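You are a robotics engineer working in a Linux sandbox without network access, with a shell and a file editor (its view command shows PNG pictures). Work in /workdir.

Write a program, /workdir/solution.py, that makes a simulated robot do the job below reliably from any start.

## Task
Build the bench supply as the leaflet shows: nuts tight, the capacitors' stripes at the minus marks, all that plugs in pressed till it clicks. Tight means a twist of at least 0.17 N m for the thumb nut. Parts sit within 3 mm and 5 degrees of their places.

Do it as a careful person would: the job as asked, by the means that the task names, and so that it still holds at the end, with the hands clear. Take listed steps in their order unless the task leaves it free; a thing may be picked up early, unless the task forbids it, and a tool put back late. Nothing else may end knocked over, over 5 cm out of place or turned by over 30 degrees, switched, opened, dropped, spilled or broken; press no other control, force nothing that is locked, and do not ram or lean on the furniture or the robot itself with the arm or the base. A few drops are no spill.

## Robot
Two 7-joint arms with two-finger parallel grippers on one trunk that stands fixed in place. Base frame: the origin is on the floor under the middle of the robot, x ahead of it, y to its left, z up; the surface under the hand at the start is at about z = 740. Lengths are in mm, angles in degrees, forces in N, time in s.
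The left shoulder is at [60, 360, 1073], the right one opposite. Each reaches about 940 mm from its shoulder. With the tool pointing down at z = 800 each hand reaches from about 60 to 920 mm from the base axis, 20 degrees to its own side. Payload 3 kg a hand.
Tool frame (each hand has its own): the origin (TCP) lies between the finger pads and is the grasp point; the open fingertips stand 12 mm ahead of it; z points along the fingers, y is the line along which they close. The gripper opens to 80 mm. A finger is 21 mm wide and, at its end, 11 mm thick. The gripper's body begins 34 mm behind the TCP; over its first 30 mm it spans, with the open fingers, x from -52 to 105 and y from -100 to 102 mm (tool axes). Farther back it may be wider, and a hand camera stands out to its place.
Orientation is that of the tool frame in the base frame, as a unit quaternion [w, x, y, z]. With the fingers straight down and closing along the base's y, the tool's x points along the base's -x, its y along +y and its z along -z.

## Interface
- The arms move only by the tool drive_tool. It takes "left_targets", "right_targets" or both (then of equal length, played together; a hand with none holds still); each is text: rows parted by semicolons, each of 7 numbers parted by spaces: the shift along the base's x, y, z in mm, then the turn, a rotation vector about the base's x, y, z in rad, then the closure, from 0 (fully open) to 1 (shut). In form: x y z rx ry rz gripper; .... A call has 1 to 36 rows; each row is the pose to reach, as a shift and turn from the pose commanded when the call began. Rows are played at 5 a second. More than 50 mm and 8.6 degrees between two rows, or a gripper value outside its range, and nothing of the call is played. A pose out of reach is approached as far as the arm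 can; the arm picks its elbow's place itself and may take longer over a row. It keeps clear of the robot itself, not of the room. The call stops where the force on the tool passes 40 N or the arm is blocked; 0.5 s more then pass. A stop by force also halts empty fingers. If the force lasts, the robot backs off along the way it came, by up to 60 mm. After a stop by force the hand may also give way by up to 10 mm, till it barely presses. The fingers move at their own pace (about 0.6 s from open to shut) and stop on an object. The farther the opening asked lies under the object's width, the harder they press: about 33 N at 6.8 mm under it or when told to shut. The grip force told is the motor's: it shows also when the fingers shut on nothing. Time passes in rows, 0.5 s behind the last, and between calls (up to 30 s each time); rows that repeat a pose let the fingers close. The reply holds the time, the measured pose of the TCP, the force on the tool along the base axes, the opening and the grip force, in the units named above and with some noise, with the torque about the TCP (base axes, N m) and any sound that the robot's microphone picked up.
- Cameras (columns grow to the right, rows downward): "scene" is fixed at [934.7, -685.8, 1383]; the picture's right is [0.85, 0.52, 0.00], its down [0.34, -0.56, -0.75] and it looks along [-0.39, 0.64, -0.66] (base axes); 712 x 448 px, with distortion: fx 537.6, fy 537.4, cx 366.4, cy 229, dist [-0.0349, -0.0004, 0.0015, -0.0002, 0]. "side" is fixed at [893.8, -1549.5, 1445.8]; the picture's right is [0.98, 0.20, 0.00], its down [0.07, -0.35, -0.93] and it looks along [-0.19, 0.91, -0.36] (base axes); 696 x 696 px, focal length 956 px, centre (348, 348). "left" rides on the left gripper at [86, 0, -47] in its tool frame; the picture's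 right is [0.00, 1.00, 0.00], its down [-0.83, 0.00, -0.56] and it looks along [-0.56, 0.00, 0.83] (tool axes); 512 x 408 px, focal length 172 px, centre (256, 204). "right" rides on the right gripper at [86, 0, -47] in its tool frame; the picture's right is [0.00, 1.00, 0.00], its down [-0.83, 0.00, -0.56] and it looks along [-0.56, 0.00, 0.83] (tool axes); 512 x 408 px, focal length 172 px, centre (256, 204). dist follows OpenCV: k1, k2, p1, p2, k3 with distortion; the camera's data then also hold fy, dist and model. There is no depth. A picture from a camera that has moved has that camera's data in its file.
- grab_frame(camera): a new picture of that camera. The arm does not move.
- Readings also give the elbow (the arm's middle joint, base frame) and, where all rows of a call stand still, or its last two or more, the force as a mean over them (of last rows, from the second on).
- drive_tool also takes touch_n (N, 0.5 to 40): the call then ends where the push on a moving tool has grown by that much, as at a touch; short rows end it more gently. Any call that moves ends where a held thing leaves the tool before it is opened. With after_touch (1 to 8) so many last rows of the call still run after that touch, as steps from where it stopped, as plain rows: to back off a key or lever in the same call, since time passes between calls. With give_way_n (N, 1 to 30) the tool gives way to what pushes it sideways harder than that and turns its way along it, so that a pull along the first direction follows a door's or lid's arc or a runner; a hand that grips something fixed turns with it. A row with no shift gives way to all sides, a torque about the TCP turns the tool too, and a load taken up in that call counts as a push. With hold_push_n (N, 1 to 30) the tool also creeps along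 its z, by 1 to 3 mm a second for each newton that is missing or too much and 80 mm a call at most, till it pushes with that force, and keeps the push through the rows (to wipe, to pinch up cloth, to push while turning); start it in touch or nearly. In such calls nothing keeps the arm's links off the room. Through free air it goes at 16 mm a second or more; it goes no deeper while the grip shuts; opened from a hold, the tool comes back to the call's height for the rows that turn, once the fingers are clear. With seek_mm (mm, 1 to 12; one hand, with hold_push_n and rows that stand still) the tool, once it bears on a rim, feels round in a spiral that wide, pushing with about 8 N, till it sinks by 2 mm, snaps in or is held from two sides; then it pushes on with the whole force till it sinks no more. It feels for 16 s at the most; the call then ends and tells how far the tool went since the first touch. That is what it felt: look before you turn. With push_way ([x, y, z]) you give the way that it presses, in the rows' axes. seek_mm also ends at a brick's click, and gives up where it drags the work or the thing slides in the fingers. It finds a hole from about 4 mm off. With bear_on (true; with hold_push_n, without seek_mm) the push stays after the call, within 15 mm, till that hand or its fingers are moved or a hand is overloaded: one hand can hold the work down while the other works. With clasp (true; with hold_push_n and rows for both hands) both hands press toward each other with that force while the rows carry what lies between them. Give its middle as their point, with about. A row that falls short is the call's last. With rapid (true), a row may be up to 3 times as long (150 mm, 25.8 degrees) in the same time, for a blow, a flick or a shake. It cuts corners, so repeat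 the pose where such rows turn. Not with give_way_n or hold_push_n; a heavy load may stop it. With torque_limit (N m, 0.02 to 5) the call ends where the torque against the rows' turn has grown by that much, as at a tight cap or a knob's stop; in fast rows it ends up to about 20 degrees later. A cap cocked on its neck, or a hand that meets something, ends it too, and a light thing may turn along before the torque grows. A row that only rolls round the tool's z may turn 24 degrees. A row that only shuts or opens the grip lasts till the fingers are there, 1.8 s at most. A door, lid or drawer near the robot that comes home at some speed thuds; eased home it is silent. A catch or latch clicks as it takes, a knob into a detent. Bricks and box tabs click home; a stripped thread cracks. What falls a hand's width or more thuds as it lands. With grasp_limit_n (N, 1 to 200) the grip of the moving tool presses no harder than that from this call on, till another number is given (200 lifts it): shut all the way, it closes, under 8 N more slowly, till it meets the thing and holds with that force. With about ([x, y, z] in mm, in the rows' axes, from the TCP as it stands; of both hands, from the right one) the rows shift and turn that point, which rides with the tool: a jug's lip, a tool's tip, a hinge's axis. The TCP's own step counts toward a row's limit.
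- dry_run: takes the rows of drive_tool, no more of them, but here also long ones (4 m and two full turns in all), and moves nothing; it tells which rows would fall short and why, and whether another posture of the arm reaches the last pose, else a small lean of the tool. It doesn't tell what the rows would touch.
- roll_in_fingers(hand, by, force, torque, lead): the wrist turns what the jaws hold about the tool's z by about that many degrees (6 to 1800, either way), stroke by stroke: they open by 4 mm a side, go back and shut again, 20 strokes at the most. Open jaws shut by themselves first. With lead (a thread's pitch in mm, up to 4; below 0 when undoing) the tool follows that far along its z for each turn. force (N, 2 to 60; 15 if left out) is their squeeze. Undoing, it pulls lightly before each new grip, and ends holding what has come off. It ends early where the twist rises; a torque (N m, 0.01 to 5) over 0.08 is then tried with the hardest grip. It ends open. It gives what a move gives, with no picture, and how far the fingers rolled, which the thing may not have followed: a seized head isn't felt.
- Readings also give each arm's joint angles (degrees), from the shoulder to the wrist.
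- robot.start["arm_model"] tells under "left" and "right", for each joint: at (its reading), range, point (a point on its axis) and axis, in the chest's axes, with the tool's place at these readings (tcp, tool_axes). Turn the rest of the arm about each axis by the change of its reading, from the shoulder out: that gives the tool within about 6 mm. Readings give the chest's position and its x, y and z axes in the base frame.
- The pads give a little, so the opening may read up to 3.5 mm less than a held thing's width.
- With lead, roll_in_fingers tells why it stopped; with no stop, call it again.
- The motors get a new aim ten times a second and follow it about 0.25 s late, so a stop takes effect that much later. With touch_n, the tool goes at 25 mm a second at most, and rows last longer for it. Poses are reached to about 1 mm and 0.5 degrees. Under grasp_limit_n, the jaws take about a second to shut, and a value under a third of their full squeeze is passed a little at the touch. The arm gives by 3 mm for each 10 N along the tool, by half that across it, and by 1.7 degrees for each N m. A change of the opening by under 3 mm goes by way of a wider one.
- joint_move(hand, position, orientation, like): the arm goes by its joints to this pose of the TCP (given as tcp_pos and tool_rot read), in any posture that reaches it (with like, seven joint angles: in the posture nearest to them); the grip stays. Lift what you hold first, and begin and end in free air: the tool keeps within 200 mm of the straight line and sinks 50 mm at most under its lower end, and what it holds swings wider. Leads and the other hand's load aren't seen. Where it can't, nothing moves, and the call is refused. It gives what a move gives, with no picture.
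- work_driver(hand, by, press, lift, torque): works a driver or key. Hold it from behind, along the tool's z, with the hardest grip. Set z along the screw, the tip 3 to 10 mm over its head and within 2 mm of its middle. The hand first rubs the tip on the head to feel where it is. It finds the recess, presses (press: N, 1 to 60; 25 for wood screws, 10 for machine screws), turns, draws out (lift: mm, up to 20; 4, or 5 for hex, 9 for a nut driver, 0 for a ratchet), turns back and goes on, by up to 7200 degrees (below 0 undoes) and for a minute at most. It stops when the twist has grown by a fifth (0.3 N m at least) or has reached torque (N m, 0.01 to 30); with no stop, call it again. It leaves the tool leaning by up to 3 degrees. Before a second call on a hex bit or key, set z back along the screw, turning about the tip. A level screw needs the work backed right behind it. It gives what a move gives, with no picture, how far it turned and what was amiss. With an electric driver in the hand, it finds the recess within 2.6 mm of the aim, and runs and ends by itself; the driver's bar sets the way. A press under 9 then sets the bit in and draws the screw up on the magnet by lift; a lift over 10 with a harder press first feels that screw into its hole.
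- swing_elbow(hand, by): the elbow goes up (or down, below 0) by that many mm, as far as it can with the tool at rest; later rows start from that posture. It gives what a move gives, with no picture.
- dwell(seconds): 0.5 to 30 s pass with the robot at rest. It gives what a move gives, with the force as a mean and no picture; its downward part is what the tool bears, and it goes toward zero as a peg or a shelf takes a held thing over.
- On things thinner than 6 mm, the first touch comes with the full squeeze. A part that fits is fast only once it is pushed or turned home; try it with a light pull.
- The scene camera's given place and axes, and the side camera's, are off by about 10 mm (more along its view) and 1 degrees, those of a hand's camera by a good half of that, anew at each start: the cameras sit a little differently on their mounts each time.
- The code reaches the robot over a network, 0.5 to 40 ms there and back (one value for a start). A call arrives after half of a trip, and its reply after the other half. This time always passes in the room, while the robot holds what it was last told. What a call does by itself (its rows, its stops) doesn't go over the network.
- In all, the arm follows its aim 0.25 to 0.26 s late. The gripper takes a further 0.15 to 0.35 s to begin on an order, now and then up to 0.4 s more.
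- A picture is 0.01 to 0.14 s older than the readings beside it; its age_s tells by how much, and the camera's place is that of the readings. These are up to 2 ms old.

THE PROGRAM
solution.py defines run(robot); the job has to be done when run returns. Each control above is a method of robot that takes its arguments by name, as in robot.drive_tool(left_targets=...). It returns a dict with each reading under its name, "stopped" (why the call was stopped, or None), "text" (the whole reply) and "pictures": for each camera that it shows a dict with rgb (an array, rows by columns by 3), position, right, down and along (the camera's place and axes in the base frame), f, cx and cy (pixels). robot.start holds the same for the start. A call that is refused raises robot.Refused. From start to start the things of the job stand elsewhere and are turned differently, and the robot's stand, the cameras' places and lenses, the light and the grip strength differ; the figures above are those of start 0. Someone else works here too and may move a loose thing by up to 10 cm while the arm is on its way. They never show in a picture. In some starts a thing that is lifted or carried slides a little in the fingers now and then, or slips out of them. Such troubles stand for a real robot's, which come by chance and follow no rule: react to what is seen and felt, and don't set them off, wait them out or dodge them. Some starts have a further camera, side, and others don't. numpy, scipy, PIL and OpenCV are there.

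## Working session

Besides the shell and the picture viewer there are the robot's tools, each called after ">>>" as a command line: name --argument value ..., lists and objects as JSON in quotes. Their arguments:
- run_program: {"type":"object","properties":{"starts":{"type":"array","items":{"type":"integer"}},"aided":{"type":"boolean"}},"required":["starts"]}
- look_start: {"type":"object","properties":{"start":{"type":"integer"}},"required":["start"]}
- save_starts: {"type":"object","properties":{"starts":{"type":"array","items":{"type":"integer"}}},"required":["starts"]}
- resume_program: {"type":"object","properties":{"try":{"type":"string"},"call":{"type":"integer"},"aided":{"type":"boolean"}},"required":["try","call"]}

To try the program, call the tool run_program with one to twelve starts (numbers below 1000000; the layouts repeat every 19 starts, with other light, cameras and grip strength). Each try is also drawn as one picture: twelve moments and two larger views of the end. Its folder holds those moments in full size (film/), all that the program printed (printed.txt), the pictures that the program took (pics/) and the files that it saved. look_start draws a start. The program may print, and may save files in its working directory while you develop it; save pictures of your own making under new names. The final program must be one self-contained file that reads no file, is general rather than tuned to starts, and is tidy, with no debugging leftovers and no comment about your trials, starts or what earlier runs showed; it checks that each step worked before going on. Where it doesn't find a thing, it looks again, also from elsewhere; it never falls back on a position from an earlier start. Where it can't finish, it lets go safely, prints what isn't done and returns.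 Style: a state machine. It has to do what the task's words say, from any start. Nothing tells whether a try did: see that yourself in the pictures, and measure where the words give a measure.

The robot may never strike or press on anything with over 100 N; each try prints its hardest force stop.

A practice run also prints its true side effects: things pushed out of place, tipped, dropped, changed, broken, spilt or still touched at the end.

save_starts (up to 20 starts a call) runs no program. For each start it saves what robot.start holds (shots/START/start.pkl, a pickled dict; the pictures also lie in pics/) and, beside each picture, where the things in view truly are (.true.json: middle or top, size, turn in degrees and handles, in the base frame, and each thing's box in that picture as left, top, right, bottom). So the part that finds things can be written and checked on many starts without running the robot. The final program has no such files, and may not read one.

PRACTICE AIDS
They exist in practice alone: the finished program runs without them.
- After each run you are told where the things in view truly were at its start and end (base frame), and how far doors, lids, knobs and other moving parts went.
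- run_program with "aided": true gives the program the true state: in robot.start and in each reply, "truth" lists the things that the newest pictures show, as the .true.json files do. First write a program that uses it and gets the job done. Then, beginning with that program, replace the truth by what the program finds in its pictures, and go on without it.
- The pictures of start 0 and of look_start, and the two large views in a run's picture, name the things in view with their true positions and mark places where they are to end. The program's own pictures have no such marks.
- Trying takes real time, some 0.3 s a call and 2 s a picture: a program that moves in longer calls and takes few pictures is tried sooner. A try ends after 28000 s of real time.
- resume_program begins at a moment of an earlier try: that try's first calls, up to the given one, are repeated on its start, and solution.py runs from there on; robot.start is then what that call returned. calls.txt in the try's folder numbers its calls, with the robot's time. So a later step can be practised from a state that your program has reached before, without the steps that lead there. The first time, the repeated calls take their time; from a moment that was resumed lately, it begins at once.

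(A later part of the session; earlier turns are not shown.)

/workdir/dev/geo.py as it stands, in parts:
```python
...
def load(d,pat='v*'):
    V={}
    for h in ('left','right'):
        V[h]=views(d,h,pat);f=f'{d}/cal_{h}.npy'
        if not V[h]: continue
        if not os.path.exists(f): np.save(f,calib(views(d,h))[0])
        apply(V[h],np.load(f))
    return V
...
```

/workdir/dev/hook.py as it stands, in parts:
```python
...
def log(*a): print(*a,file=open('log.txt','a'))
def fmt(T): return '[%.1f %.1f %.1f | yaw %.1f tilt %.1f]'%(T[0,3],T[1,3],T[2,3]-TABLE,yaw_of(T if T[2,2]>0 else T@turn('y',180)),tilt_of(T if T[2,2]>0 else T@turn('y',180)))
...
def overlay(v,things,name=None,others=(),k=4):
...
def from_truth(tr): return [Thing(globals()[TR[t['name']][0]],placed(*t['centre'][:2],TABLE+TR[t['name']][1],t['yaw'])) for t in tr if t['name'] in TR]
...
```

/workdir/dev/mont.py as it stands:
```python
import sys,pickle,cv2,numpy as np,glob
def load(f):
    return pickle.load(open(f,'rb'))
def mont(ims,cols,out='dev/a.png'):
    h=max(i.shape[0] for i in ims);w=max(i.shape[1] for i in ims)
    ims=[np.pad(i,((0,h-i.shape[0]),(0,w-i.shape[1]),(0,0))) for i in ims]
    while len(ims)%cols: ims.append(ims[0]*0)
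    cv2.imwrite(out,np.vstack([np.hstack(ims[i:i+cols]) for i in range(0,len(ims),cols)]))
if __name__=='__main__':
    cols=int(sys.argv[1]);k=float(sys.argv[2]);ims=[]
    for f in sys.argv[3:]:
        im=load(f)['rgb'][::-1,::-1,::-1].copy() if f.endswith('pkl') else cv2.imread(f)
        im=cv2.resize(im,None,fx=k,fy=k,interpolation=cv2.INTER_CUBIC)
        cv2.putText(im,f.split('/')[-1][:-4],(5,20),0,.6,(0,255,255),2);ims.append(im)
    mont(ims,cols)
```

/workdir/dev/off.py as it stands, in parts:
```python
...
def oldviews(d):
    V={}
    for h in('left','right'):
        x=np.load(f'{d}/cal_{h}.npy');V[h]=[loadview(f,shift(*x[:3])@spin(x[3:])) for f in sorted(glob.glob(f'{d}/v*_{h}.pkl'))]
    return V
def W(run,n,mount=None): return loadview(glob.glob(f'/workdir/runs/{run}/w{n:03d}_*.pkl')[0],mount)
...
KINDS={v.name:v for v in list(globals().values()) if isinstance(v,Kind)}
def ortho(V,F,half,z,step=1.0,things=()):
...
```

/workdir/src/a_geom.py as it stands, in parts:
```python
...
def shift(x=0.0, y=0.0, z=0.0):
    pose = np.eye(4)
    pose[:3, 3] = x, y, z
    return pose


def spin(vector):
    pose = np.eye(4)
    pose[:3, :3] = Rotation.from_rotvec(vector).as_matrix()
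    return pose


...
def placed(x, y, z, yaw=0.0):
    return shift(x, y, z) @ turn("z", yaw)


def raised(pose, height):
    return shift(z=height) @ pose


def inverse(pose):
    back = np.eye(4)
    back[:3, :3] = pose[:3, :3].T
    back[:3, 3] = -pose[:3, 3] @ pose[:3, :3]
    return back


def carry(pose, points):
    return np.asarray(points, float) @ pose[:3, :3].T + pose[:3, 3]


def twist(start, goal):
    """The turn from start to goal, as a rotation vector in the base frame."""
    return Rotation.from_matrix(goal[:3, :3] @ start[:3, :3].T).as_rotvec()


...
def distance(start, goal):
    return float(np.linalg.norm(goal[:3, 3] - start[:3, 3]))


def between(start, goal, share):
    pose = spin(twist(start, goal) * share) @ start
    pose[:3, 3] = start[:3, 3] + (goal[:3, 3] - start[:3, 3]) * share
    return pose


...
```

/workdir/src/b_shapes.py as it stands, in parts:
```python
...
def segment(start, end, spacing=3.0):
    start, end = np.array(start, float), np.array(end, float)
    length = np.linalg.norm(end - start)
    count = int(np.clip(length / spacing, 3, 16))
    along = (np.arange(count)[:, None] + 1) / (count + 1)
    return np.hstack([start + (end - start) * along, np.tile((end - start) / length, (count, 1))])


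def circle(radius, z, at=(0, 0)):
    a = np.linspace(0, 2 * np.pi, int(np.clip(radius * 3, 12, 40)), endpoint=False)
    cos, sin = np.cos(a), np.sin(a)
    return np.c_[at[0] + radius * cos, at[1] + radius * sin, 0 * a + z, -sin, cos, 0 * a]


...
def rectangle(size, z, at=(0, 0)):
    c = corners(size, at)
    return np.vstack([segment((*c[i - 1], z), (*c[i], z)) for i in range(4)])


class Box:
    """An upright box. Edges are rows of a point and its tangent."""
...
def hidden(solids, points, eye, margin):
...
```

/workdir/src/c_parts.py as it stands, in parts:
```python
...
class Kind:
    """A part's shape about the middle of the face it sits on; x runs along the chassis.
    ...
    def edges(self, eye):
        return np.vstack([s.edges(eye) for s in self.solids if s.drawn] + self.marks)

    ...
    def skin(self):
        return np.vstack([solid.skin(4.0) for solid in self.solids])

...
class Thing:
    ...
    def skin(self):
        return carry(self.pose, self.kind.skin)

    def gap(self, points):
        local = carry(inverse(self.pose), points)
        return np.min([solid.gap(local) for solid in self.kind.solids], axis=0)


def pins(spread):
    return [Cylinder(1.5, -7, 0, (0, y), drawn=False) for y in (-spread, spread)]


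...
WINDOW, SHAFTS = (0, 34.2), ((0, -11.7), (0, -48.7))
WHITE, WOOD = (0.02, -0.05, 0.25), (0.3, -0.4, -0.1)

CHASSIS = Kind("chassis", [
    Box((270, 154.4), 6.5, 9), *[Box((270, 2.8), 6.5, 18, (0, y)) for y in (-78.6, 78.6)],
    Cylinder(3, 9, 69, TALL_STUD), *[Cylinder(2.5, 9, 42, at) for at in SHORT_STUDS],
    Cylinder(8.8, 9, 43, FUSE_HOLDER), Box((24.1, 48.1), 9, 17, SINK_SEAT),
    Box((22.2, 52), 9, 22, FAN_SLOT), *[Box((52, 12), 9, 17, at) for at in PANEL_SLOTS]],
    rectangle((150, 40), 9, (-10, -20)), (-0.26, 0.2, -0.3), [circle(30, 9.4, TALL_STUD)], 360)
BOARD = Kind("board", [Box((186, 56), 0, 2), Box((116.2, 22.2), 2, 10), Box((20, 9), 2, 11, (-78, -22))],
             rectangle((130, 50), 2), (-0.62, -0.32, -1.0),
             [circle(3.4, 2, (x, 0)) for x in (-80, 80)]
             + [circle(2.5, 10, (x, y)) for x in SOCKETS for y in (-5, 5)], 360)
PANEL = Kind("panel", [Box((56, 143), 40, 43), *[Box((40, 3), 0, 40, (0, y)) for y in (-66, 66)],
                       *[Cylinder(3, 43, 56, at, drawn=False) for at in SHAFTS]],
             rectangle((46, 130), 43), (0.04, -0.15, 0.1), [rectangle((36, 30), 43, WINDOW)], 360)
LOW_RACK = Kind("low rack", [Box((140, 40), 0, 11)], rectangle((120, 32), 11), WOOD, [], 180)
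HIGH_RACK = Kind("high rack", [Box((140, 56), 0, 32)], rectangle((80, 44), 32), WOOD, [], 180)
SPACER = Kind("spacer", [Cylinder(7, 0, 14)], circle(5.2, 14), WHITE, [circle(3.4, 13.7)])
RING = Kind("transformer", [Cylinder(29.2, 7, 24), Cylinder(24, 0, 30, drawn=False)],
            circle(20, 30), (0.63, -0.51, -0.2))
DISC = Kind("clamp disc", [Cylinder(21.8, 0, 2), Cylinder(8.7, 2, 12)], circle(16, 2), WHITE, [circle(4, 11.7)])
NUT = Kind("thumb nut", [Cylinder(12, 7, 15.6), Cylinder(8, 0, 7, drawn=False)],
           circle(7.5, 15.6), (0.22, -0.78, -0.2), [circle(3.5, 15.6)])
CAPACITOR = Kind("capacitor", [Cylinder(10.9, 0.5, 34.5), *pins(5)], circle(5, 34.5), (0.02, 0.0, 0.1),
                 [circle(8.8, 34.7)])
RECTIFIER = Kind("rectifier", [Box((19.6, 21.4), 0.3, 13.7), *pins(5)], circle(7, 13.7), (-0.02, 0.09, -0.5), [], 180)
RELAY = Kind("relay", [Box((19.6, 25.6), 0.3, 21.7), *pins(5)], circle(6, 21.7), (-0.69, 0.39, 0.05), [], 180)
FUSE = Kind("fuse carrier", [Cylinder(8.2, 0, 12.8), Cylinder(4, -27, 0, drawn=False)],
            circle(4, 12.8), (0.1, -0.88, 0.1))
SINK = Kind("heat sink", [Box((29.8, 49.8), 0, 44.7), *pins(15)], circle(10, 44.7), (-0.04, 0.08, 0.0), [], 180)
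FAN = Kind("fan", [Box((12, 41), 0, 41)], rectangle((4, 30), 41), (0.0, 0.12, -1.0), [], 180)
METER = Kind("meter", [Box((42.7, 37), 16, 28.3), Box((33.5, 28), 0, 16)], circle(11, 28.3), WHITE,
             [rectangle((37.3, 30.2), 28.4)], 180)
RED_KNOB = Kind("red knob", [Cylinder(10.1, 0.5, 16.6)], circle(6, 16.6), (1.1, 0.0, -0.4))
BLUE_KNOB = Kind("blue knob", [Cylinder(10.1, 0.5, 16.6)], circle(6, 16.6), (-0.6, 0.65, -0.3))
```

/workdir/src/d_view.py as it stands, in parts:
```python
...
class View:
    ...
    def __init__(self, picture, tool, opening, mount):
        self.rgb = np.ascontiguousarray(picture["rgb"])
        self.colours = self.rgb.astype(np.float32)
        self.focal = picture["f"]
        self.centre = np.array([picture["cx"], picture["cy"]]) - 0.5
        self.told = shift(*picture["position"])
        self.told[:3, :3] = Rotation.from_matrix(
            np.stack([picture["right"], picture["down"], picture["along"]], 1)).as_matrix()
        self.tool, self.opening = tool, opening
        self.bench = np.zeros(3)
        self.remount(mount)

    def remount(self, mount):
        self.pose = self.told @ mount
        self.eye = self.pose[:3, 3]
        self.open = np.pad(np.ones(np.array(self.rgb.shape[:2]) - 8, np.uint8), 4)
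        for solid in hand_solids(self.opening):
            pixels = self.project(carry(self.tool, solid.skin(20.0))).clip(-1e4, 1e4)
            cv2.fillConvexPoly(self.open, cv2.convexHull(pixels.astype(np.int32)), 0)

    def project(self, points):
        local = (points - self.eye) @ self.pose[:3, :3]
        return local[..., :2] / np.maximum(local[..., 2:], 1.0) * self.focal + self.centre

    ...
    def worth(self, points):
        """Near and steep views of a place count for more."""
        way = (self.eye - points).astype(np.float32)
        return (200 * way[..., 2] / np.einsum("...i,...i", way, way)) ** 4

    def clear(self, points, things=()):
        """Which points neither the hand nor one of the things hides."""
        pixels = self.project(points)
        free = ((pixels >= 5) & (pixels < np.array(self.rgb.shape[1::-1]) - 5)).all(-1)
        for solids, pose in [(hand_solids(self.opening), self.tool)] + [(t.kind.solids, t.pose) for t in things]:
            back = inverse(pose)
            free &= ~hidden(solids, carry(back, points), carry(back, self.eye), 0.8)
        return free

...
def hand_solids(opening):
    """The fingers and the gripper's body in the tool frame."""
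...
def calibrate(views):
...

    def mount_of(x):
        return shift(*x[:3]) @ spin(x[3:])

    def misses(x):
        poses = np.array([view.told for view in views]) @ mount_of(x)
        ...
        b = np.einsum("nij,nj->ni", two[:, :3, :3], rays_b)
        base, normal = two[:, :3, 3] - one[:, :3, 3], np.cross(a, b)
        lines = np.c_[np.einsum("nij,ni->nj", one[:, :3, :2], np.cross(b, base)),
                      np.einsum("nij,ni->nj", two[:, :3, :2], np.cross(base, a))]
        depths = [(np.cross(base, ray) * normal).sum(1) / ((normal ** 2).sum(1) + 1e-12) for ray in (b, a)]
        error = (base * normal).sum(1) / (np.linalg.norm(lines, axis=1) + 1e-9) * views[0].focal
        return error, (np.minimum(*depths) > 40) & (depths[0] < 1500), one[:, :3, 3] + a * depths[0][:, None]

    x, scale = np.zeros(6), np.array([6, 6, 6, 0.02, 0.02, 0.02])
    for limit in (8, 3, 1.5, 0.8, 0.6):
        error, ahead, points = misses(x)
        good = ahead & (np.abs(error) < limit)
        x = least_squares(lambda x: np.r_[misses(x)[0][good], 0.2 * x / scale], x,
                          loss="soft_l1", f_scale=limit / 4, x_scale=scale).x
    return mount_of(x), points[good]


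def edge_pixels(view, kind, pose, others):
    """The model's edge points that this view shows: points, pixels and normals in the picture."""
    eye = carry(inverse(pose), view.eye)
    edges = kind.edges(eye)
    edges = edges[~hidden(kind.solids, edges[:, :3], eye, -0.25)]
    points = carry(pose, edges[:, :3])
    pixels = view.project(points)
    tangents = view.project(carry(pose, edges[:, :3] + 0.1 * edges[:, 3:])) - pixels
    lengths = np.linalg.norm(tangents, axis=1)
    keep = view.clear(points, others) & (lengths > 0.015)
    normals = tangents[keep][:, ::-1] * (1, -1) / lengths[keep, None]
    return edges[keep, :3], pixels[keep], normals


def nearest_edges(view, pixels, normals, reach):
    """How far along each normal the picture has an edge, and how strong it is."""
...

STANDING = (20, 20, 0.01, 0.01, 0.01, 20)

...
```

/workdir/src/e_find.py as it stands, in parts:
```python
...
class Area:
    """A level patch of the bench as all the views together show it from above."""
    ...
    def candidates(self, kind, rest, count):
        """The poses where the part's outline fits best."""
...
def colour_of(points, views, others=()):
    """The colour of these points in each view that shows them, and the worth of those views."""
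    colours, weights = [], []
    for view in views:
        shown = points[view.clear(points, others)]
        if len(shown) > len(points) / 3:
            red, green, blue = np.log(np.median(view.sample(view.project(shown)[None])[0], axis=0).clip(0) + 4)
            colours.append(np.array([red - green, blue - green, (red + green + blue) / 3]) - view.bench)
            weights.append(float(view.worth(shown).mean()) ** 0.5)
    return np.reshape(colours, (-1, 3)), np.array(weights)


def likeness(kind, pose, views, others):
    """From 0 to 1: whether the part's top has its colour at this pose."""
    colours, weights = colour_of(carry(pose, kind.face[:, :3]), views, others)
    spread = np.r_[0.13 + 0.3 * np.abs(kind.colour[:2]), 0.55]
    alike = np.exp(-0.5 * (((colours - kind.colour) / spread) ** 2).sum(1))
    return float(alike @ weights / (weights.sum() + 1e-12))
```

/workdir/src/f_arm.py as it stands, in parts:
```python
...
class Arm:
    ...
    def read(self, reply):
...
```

View /workdir/dev/a.png

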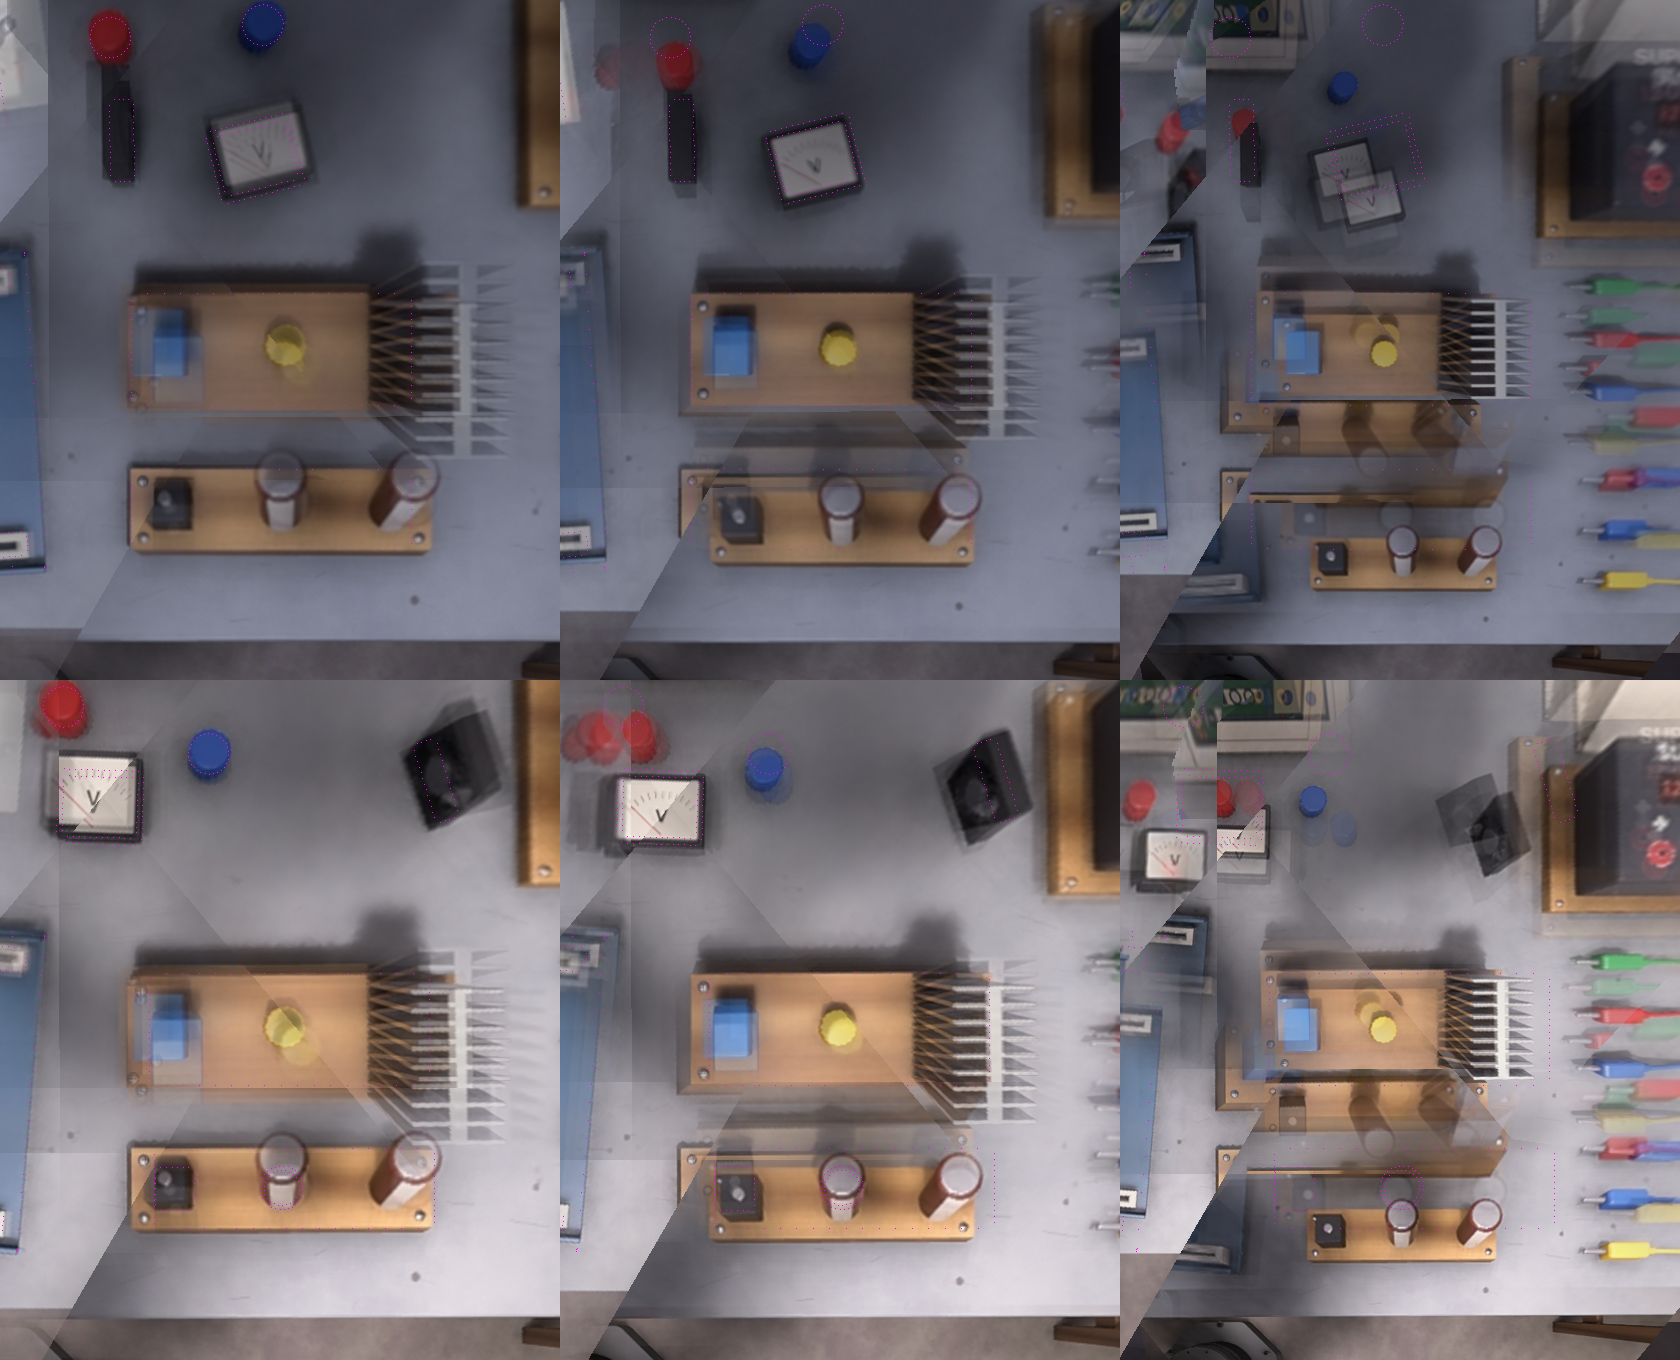

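```bash
cd /workdir; python3 - <<'E'
p='/workdir/src/c_parts.py'
s=open(p).read()
s=s.replace('Box((140, 40), 0, 11)], rectangle((120, 32), 11)','Box((150, 42), 0, 11)], rectangle((130, 34), 11)')
s=s.replace('Box((140, 56), 0, 32)], rectangle((80, 44), 32)','Box((150, 60), 0, 32)], rectangle((80, 46), 32)')
s=s.replace('WHITE, WOOD = (0.02, -0.05, 0.25), (0.3, -0.4, -0.1)','WHITE, WOOD = (0.03, -0.07, 0.25), (0.28, -0.42, 0.0)')
s=s.replace('(0.63, -0.51, -0.2)','(0.55, -0.45, -0.3)').replace('(1.1, 0.0, -0.4)','(1.2, 0.0, -0.55)').replace('(-0.6, 0.65, -0.3)','(-0.5, 0.6, -0.45)')
s=s.replace('''SINK = Kind("heat sink", [Box((29.8, 49.8), 0, 44.7), *pins(15)], circle(10, 44.7), (-0.04, 0.08, 0.0), [], 180)''',
'''SINK = Kind("heat sink", [Box((29.8, 49.8), 0, 44.7), *pins(15)], rectangle((1, 40), 44.7), WHITE,
            [segment((x, -25, 44.7), (x, 25, 44.7)) for x in (-2.5, 2.5)], 180)''')
open(p,'w').write(s)
p='/workdir/src/d_view.py'
s=open(p).read()
s=s.replace('''        for solids, pose in [(hand_solids(self.opening), self.tool)] + [(t.kind.solids, t.pose) for t in things]:
            back = inverse(pose)
''','''        middle = points.mean(0)
        spread = np.linalg.norm(points - middle, axis=1).max()
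        near = [t for t in things if off_line(t.pose[:2, 3], middle[:2], self.eye[:2]) < t.kind.radius + spread]
        for solids, pose in [(self.hand, self.tool)] + [(t.kind.solids, t.pose) for t in near]:
            back = inverse(pose)
''')
s=s.replace('''        self.tool, self.opening = tool, opening
''','''        self.tool, self.opening, self.hand = tool, opening, hand_solids(opening)
''')
s=s.replace('for solid in hand_solids(self.opening):','for solid in self.hand:')
s=s.replace('''        return (200 * way[..., 2] / np.einsum("...i,...i", way, way)) ** 4''','''        return (200 * way[..., 2] / np.einsum("...i,...i", way, way)) ** 2''')
s=s.replace('''    edges = edges[~hidden(kind.solids, edges[:, :3], eye, -0.25)]
''','''    edges = edges[~hidden(kind.solids, edges[:, :3], eye, -0.25)]
''')
i=s.index('STANDING = (20')
s=s[:i]+'''def match_edges(kind, pose_at, freedom, views, others, reaches):
    """Finds the values x at which the model, at pose_at(x, view), lies on the edges in the views.

    freedom tells how far each value may stray. Returns x and the share of edges borne out.
    """
    x, prior = np.zeros(len(freedom)), np.diag(0.5 / np.square(freedom))
    for reach in reaches:
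        slopes, errors, strengths = [], [], []
        for view in views:
            points, pixels, normals = edge_pixels(view, kind, pose_at(x, view), others)
            if len(points) < 5:
                continue
            error, strength = nearest_edges(view, pixels, normals, reach)
            nudged = [view.project(carry(pose_at(x + 0.01 * unit, view), points)) for unit in np.eye(len(x))]
            slopes.append(((np.array(nudged) - pixels) * normals).sum(2).T / 0.01)
            errors.append(error)
            strengths.append(strength)
        if not errors:
            return x, 0.0
        slope, error = np.vstack(slopes), np.concatenate(errors)
        trust, step = np.clip((np.concatenate(strengths) - 8) / 25, 0, 1), 0 * x
        for _ in range(6):
            weight = trust / (1 + ((error - slope @ step) / (0.3 * reach)) ** 2) ** 2
            step = np.linalg.solve(slope.T @ (slope * weight[:, None]) + prior,
                                   slope.T @ (weight * error) - prior @ x)
        x = x + step
    return x, float(np.mean((np.abs(error - slope @ step) < 0.8) & (trust > 0.1)))


def fit(kind, pose, views, others=(), freedom=None, axes=None, reaches=(4, 3, 2, 1.5, 1.5)):
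    """The pose near this one that the views bear out best, and the share of its edges that they do.

    freedom tells how far it may shift along and turn about the axes; without it, it stays standing.
    """
    freedom = np.array(freedom or (20, 20, 0, 0, 0, 20 if kind.period else 0), float)
    axes = shift(*pose[:3, 3]) if axes is None else axes
    local, free = inverse(axes) @ pose, np.eye(6)[freedom > 0]

    def pose_at(x, _):
        return axes @ moved(x @ free) @ local

    x, share = match_edges(kind, pose_at, freedom[freedom > 0], views, others, reaches)
    return pose_at(x, None), share


def refine_mount(views, thing):
    """The last correction to a camera's mount, from a known thing that stands on the bench."""
    def pose_at(x, view):
        return view.pose @ inverse(view.pose @ moved(x[:6])) @ thing.pose @ placed(x[6], x[7], 0, x[8])

    freedom = (1, 1, 2, 0.2, 0.2, 0.2, 20, 20, 20)
    return moved(match_edges(thing.kind, pose_at, freedom, views, (), (4, 3, 2, 1.5, 1.5, 1.5))[0][:6])


'''
s=s.replace('''    def mount_of(x):
        return shift(*x[:3]) @ spin(x[3:])

''','').replace('mount_of(x)','moved(x)').replace('np.array([6, 6, 6, 0.02, 0.02, 0.02])','np.array([6, 6, 6, 1.1, 1.1, 1.1])')
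open(p,'w').write(s)
p='/workdir/src/a_geom.py'
s=open(p).read()
s=s.replace('''def raised(pose''','''def moved(values):
    """A shift along and a turn about the three axes."""
    return shift(*values[:3]) @ spin(np.radians(values[3:]))


def raised(pose''')
s=s.replace('''def between(start''','''def off_line(point, start, end):
    """How far the point is from the line that runs from start to end."""
    way = end - start
    return float(np.linalg.norm(start + way * np.clip((point - start) @ way / (way @ way + 1e-9), 0, 1) - point))


def between(start''')
open(p,'w').write(s)
p='/workdir/src/e_find.py'
s=open(p).read()
s=s.replace('float(view.worth(shown).mean()) ** 0.5','float(view.worth(shown).mean())')
s+='''

def judge(kind, pose, views, others):
    """Fits the part near this pose; returns the pose and, from 0 to 1, how sure it is to be there."""
    face = carry(pose, kind.face[:, :3])
    views = sorted(views, key=lambda view: -view.worth(face).mean() * view.clear(face, others).mean())[:6]
    if likeness(kind, pose, views, others) < 0.03:
        return pose, 0.0
    pose, share = fit(kind, pose, views, others, reaches=(3, 2, 1.5))
    return pose, share * likeness(kind, pose, views, others) ** 0.3


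def search(kind, rest, area, others):
    """All the places in the area where such a part may stand at that height, the surest first."""
    found = []
    for pose in area.candidates(kind, rest, 30):
        body = carry(pose, kind.skin[kind.skin[:, 2] > 1])
        if all(thing.gap(body).min() > -3 for thing in others):
            found.append(judge(kind, pose, area.views, others))
    return sorted(found, key=lambda entry: -entry[1])


'''
open(p,'w').write(s)
E
cat > dev/d1.py <<'E'
exec(open('/workdir/dev/off.py').read())
import time
run=sys.argv[1];s=int(run.split('start')[1])%19
VV=oldviews('runs/'+run);VV={h:VV[h][:10] for h in VV};V=VV['left']+VV['right']
TT=from_truth(json.load(open(f'shots/{s}/pics/000_scene.true.json'))['things'])
C=[t for t in TT if t.kind is CHASSIS][0];C.pose,q=fit(CHASSIS,C.pose,V)
for h in VV:
    d=refine_mount(VV[h],C)
    a=fit(CHASSIS,C.pose,VV[h])
    for v in VV[h]: v.remount(inverse(v.told)@v.pose@d)
    b=fit(CHASSIS,C.pose,VV[h])
    print(h,d[:3,3].round(1),np.degrees(twist(np.eye(4),d)).round(2),fmt(a[0]),'%.2f'%a[1],fmt(b[0]),'%.2f'%b[1])
    pts=carry(C.pose,np.vstack([rectangle((300+k,190+k),0)[:,:3] for k in (0,20,40)]))
    c,w=colour_of(pts,VV[h][:10],[C]);b=np.median(c,axis=0)
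    for v in VV[h]: v.bench=b
C.pose,q=fit(CHASSIS,C.pose,V)
F=C.pose@shift(10,60);A={k:Area(V,F,(400,210),k) for k in (1.25,2.5)}
things=[C]
for kind,rest,n in [(BOARD,12,1),(PANEL,0,1),(HIGH_RACK,0,1),(LOW_RACK,0,1),(RING,0,1),(DISC,0,1),(SINK,32,1),(RELAY,32,1),(FUSE,32,1),(CAPACITOR,11,2),(RECTIFIER,11,1),(METER,0,1),(NUT,0,3),(SPACER,0,2),(FAN,0,1),(RED_KNOB,0,1),(BLUE_KNOB,0,1)]:
    t0=time.time();R=search(kind,rest,A[2.5 if kind.radius>50 else 1.25],things);o='';k=0
    for p,sc in R:
        if any(distance(p,t.pose)<12 for t in things[len(things)-k:]): continue
        e=min([np.hypot(*(p-t.pose)[:2,3]) for t in TT if t.kind is kind] or [-1])
        o+=' %s%.2f(e%.0f)'%('| ' if k==n else '',sc,e)
        if k==n: break
        things.append(Thing(kind,p));k+=1
    c,w=colour_of(carry(R[0][0],kind.face[:,:3]),V,things[:-n])
    print('%-12s'%kind.name,o,(w@c/w.sum()).round(2),'%.1fs'%(time.time()-t0))
pickle.dump([(t.kind.name,t.pose) for t in things],open('/tmp/th_%s.pkl'%run,'wb'))
E
export OMP_NUM_THREADS=1; (python3 dev/d1.py 005_start3 > /tmp/1.txt 2>&1 &  python3 dev/d1.py 005_start8 > /tmp/2.txt 2>&1; wait); cat /tmp/1.txt /tmp/2.txt
```

```text
left [ 0.   0.9 -0.9] [ 0.05 -0.08  0.03] [578.3 -75.3 0.0 | yaw -41.4 tilt 0.0] 0.74 [578.3 -75.7 0.0 | yaw -41.5 tilt 0.0] 0.84
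right [ 0.5  0.2 -0.3] [-0.01 -0.05  0.03] [579.5 -75.8 0.0 | yaw -41.5 tilt 0.0] 0.73 [579.3 -75.4 0.0 | yaw -41.5 tilt 0.0] 0.73
board         0.67(e1) | 0.41(e32) [-0.6  -0.34 -0.91] 6.1s
panel         0.59(e-1) | 0.37(e-1) [ 0.06 -0.13  0.27] 8.1s
high rack     0.50(e-1) | 0.31(e-1) [ 0.26 -0.35 -0.1 ] 4.1s
low rack      0.57(e-1) | 0.31(e-1) [ 0.2  -0.34  0.17] 4.3s
transformer   0.73(e1) | 0.17(e296) [ 0.47 -0.41 -0.42] 3.2s
clamp disc    0.82(e1) | 0.26(e183) [ 0.04 -0.1   0.25] 4.8s
heat sink     0.28(e532) | 0.28(e10) [ 0.03 -0.06 -0.19] 7.6s
relay         0.75(e1) | 0.08(e158) [-0.49  0.26  0.14] 3.9s
fuse carrier  0.85(e0) | 0.25(e232) [ 0.17 -0.97  0.2 ] 4.8s
capacitor     0.78(e0) 0.77(e0) | 0.34(e314) [ 0.02 -0.03  0.43] 4.1s
rectifier     0.69(e0) | 0.23(e183) [ 0.03  0.02 -0.42] 2.3s
meter         0.79(e-1) | 0.37(e-1) [ 0.06 -0.1   0.31] 5.1s
thumb nut     0.84(e1) 0.83(e1) 0.81(e1) | 0.21(e201) [ 0.19 -0.69 -0.2 ] 2.9s
spacer        0.82(e0) 0.81(e1) | 0.44(e139) [ 0.04 -0.09  0.2 ] 2.0s
fan           0.69(e1) | 0.27(e193) [ 0.03  0.04 -0.96] 5.4s
red knob      0.75(e-1) | 0.12(e-1) [ 1.31  0.01 -0.62] 2.3s
blue knob     0.80(e-1) | 0.00(e-1) [-0.47  0.62 -0.59] 0.8s
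left [-0.2  0.8 -0.7] [0.1  0.02 0.02] [590.7 -60.5 0.0 | yaw -50.0 tilt 0.0] 0.78 [590.8 -60.7 0.0 | yaw -50.0 tilt 0.0] 0.83
right [ 0.7 -1.  -0.3] [-0.29 -0.2   0.09] [590.8 -61.3 0.0 | yaw -49.8 tilt 0.0] 0.76 [591.0 -61.0 0.0 | yaw -49.9 tilt 0.0] 0.79
board         0.68(e1) | 0.41(e31) [-0.59 -0.34 -0.89] 6.1s
panel         0.63(e-1) | 0.42(e-1) [ 0.03 -0.11  0.22] 7.8s
high rack     0.50(e-1) | 0.33(e-1) [ 0.25 -0.33 -0.12] 4.1s
low rack      0.56(e-1) | 0.28(e-1) [ 0.21 -0.32  0.08] 4.0s
transformer   0.71(e1) | 0.23(e302) [ 0.46 -0.39 -0.36] 3.7s
clamp disc    0.82(e0) | 0.34(e417) [ 0.01 -0.07  0.2 ] 5.2s
heat sink     0.30(e13) | 0.30(e494) [ 0.09 -0.1  -0.42] 7.2s
relay         0.58(e1) | 0.09(e19) [-0.46  0.28  0.07] 3.3s
fuse carrier  0.72(e1) | 0.27(e98) [ 0.09 -0.78  0.19] 3.6s
capacitor     0.83(e1) 0.79(e1) | 0.37(e518) [ 0.01 -0.03  0.31] 3.6s
rectifier     0.68(e1) | 0.29(e301) [ 0.03  0.01 -0.52] 2.2s
meter         0.84(e-1) | 0.39(e-1) [ 0.03 -0.09  0.36] 4.3s
thumb nut     0.79(e0) 0.77(e0) 0.70(e1) | 0.34(e614) [ 0.22 -0.78 -0.42] 2.9s
spacer        0.87(e1) 0.82(e0) | 0.42(e140) [ 0.01 -0.07  0.13] 1.5s
fan           0.77(e0) | 0.27(e308) [ 0.05  0.02 -0.97] 5.5s
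red knob      0.82(e-1) | 0.12(e-1) [ 1.25 -0.03 -0.65] 2.8s
blue knob     0.84(e-1) | 0.00(e-1) [-0.45  0.58 -0.48] 1.3s
```

```bash
cd /workdir; grep -n "heat sink" -B2 runs/013_start1/log.txt | grep -E "look|sink" | head; cat > /tmp/a.py <<'E'
exec(open('/workdir/dev/off.py').read())
T=[Thing(KINDS[n],p) for n,p in pickle.load(open('dev/s1.pkl','rb'))['things']]
S=[t for t in T if t.kind is SINK][0];print(fmt(S.pose))
ims=[]
import re
L=open('runs/013_start1/log.txt').read()
n=int(re.search(r'look w(\d+)_right\nrefit heat sink',L).group(1));print(n)
for k in (n,n+1):
    v=W('013_start1',k);ims.append(cv2.resize(v.rgb[::-1,::-1,::-1][60:330,120:390],None,fx=2.2,fy=2.2,interpolation=cv2.INTER_CUBIC))
v=W('013_start1',n);ims.append(ortho([v],S.pose,(30,30),44.7,.1,[S]))
for k in (11,12,13):
    v=W('008_start1',k,pickle.load(open('dev/s1.pkl','rb'))['mounts']['right']);ims.append(ortho([v],S.pose,(30,30),44.7,.1,[S]))
mont(ims,3)
E
python3 /tmp/a.py
```

```text
617-   look w067_right
618:refit heat sink [824.1 -265.0 32.0 | yaw -45.5 tilt 0.0] -> [824.6 -265.6 32.0 | yaw -43.1 tilt 0.0] 0.76
627-   look w068_right
628:inhand heat sink [ 0.45 -0.26  0.  ] 0.67 free [ 0.28 -0.19  0.1 ] [ 0.  -0.3 -0.3] 0.68
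630-   look w069_right
631:inhand heat sink [0.43 0.14 0.  ] 0.72 free [ 0.19  0.17 -0.13] [-0.  -0.4 -1. ] 0.67
654-   look w071_right
655:placed heat sink [ 1.8  0.5 -8.3] 0.72
656:SAVED heat sink call 459
[824.1 -265.0 32.0 | yaw -45.5 tilt 0.0]
67
```

View /workdir/dev/a.png

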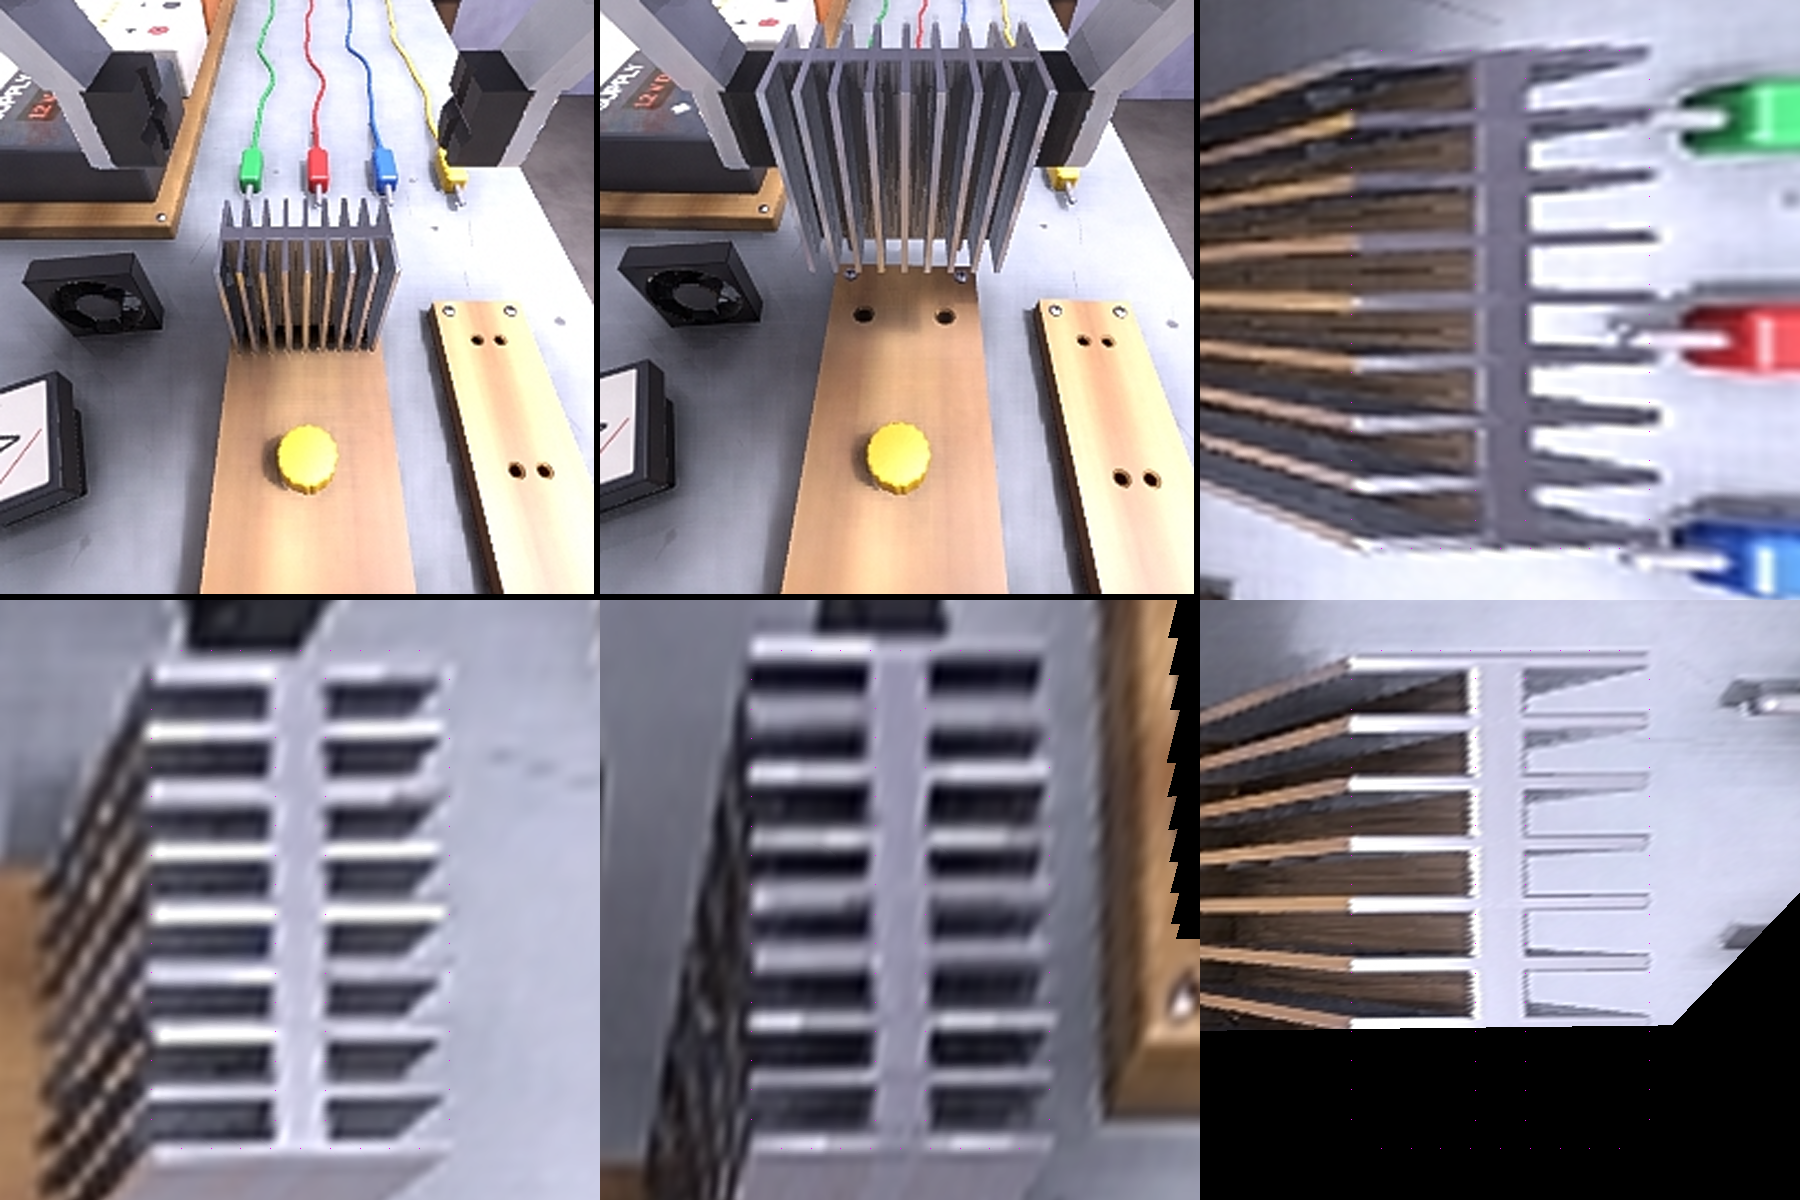

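```bash
cd /workdir; python3 - <<'E'
p='/workdir/src/c_parts.py'
s=open(p).read()
i=s.index('SINK = Kind(');j=s.index('FAN = Kind(')
s=s[:i]+'''SINK = Kind("heat sink", [Box((29.8, 49.8), 0, 44.7, drawn=False), *pins(15),
                          *[Box((29.8, 1.5), 0, 44.7, (0, y)) for y in (-24.15, 24.15)]],
            rectangle((1, 40), 44.7), (0.0, 0.0, 0.0),
            [rectangle((12, 1.5), 44.7, (x, 6.04 * fin))[[3, 4, 5, 6, 10, 11, 12, 13]]
             for x in (-8.7, 8.7) for fin in range(-3, 4)]
            + [segment((x, 6.04 * fin + 1, 44.7), (x, 6.04 * fin + 5, 44.7))
               for x in (-2.5, 2.5) for fin in range(-4, 4)], 180)
'''+s[j:]
s=s.replace('''[rectangle((12, 1.5), 44.7, (x, 6.04 * fin))[[3, 4, 5, 6, 10, 11, 12, 13]]
             for x in (-8.7, 8.7) for fin in range(-3, 4)]''','''[segment((3 * x, 6.04 * fin + y, 44.7), (14.9 * x, 6.04 * fin + y, 44.7))
             for x in (-1, 1) for y in (-0.75, 0.75) for fin in range(-3, 4)]''')
open(p,'w').write(s)
E
export OMP_NUM_THREADS=1; f(){ for r in "$@"; do echo $r; python3 dev/d1.py $r 2>&1 | cut -c1-60 | awk '{printf "%s; ", $0}' | sed -e 's/ \[[^;]*;/;/g' -e 's/  */ /g'; echo; done; }; (f 005_start3 005_start4 005_start7 005_start10 > /tmp/1.txt &  f 005_start8 005_start13 005_start17 005_start18 > /tmp/2.txt; wait); cat /tmp/1.txt /tmp/2.txt
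```

```text
005_start3
left; right; board 0.67(e1) | 0.41(e32); panel 0.59(e-1) | 0.37(e-1); high rack 0.50(e-1) | 0.31(e-1); low rack 0.57(e-1) | 0.31(e-1); transformer 0.73(e1) | 0.17(e296); clamp disc 0.82(e1) | 0.26(e183); heat sink 0.65(e0) | 0.30(e17); relay 0.75(e1) | 0.08(e158); fuse carrier 0.85(e0) | 0.25(e232); capacitor 0.78(e0) 0.77(e0) | 0.34(e314); rectifier 0.69(e0) | 0.23(e183); meter 0.79(e-1) | 0.43(e-1); thumb nut 0.84(e1) 0.83(e1) 0.81(e1) | 0.22(e109); spacer 0.83(e0) 0.81(e1) | 0.44(e139); fan 0.69(e1) | 0.27(e193); red knob 0.75(e-1) | 0.12(e-1); blue knob 0.80(e-1) | 0.00(e-1); 
005_start4
left; right; board 0.81(e2) | 0.44(e32); panel 0.59(e-1) | 0.42(e-1); high rack 0.60(e-1) | 0.31(e-1); low rack 0.58(e-1) | 0.53(e-1); transformer 0.73(e2) | 0.22(e681); clamp disc 0.83(e1) | 0.35(e477); heat sink 0.72(e1) | 0.52(e12); relay 0.66(e0) | 0.09(e215); fuse carrier 0.78(e0) | 0.25(e479); capacitor 0.82(e0) 0.81(e1) | 0.45(e283); rectifier 0.78(e1) | 0.36(e297); meter 0.83(e-1) | 0.38(e-1); thumb nut 0.79(e1) 0.74(e1) 0.66(e1) | 0.35(e584); spacer 0.87(e2) 0.85(e0) | 0.41(e149); fan 0.71(e0) | 0.24(e204); red knob 0.82(e-1) | 0.13(e-1); blue knob 0.87(e-1) | 0.11(e-1); 
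005_start7
left; right; board 0.68(e0) | 0.38(e30); panel 0.56(e-1) | 0.33(e-1); high rack 0.52(e-1) | 0.29(e-1); low rack 0.53(e-1) | 0.37(e-1); transformer 0.81(e1) | 0.17(e372); clamp disc 0.77(e1) | 0.32(e409); heat sink 0.75(e0) | 0.37(e16); relay 0.68(e1) | 0.06(e516); fuse carrier 0.80(e1) | 0.26(e98); capacitor 0.81(e1) 0.74(e1) | 0.32(e266); rectifier 0.80(e0) | 0.35(e309); meter 0.82(e-1) | 0.29(e-1); thumb nut 0.81(e1) 0.72(e1) 0.65(e1) | 0.33(e549); spacer 0.81(e0) 0.73(e1) | 0.33(e120); fan 0.80(e2) | 0.31(e151); red knob 0.86(e-1) | 0.08(e-1); blue knob 0.91(e-1) | 0.00(e-1); 
005_start10
left; right; board 0.82(e1) | 0.43(e31); panel 0.62(e-1) | 0.39(e-1); high rack 0.31(e-1) | 0.26(e-1); low rack 0.45(e-1) | 0.29(e-1); transformer 0.72(e1) | 0.19(e279); clamp disc 0.82(e0) | 0.29(e92); heat sink 0.65(e1) | 0.30(e16); relay 0.57(e0) | 0.12(e19); fuse carrier 0.75(e0) | 0.23(e433); capacitor 0.73(e1) 0.72(e1) | 0.34(e522); rectifier 0.46(e1) | 0.33(e291); meter 0.76(e-1) | 0.37(e-1); thumb nut 0.82(e0) 0.74(e0) 0.57(e1) | 0.35(e572); spacer 0.86(e0) 0.83(e1) | 0.41(e121); fan 0.70(e1) | 0.23(e224); red knob 0.74(e-1) | 0.10(e-1); blue knob 0.87(e-1) | 0.00(e-1); 
005_start8
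left; right; board 0.68(e1) | 0.41(e31); panel 0.63(e-1) | 0.42(e-1); high rack 0.50(e-1) | 0.33(e-1); low rack 0.56(e-1) | 0.28(e-1); transformer 0.71(e1) | 0.23(e302); clamp disc 0.82(e0) | 0.34(e417); heat sink 0.67(e0) | 0.46(e18); relay 0.58(e1) | 0.09(e19); fuse carrier 0.72(e1) | 0.27(e98); capacitor 0.83(e1) 0.79(e1) | 0.37(e518); rectifier 0.68(e1) | 0.29(e301); meter 0.84(e-1) | 0.39(e-1); thumb nut 0.79(e0) 0.77(e0) 0.70(e1) | 0.34(e614); spacer 0.87(e1) 0.82(e0) | 0.42(e140); fan 0.77(e0) | 0.27(e308); red knob 0.82(e-1) | 0.12(e-1); blue knob 0.84(e-1) | 0.00(e-1); 
005_start13
left; right; board 0.83(e1) | 0.42(e29); panel 0.67(e-1) | 0.42(e-1); high rack 0.59(e-1) | 0.38(e-1); low rack 0.61(e-1) | 0.31(e-1); transformer 0.72(e1) | 0.19(e346); clamp disc 0.88(e1) | 0.33(e459); heat sink 0.78(e0) | 0.58(e12); relay 0.68(e0) | 0.16(e234); fuse carrier 0.84(e0) | 0.31(e236); capacitor 0.82(e0) 0.80(e1) | 0.39(e315); rectifier 0.83(e0) | 0.32(e399); meter 0.88(e-1) | 0.40(e-1); thumb nut 0.86(e1) 0.84(e1) 0.69(e1) | 0.35(e588); spacer 0.87(e0) 0.80(e1) | 0.44(e180); fan 0.86(e0) | 0.29(e197); red knob 0.91(e-1) | 0.13(e-1); blue knob 0.77(e-1) | 0.18(e-1); 
005_start17
left; right; board 0.84(e0) | 0.40(e30); panel 0.67(e-1) | 0.40(e-1); high rack 0.55(e-1) | 0.41(e-1); low rack 0.60(e-1) | 0.30(e-1); transformer 0.77(e1) | 0.25(e323); clamp disc 0.86(e0) | 0.32(e387); heat sink 0.76(e1) | 0.33(e17); relay 0.63(e0) | 0.13(e19); fuse carrier 0.74(e0) | 0.27(e470); capacitor 0.85(e0) 0.83(e1) | 0.37(e302); rectifier 0.76(e1) | 0.33(e299); meter 0.80(e-1) | 0.39(e-1); thumb nut 0.82(e1) 0.78(e0) 0.69(e1) | 0.27(e441); spacer 0.85(e1) 0.83(e1) | 0.36(e170); fan 0.85(e1) | 0.28(e652); red knob 0.88(e-1) | 0.19(e-1); blue knob 0.92(e-1) | 0.12(e-1); 
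005_start18
left; right; board 0.68(e1) | 0.40(e30); panel 0.64(e-1) | 0.39(e-1); high rack 0.63(e-1) | 0.41(e-1); low rack 0.58(e-1) | 0.30(e-1); transformer 0.77(e1) | 0.20(e523); clamp disc 0.78(e1) | 0.39(e418); heat sink 0.77(e0) | 0.37(e16); relay 0.73(e1) | 0.12(e482); fuse carrier 0.82(e0) | 0.25(e219); capacitor 0.82(e1) 0.82(e1) | 0.32(e266); rectifier 0.82(e0) | 0.28(e181); meter 0.86(e-1) | 0.42(e-1); thumb nut 0.71(e1) 0.68(e1) 0.66(e0) | 0.17(e179); spacer 0.75(e1) 0.72(e1) | 0.34(e643); fan 0.85(e1) | 0.25(e281); red knob 0.91(e-1) | 0.09(e-1); blue knob 0.86(e-1) | 0.19(e-1); 
```

```bash
cd /workdir; cat > /tmp/a.py <<'E'
exec(open('/workdir/dev/off.py').read())
ims=[]
run='005_start13'
VV=oldviews('runs/'+run);V=VV['left']+VV['right']
T=[Thing(KINDS[n],p) for n,p in pickle.load(open('/tmp/th_%s.pkl'%run,'rb'))]
P=[t for t in T if t.kind is PANEL][0]
print(fmt(P.pose))
V=sorted(V,key=lambda v:-v.worth(P.pose[:3,3])*v.clear(P.skin(),[]).mean())
for v in V[:9]: ims.append(overlay(v,[P],None,T))
mont(ims,3)
E
python3 /tmp/a.py
```

```text
[714.3 34.3 0.0 | yaw 46.5 tilt 0.0]
```

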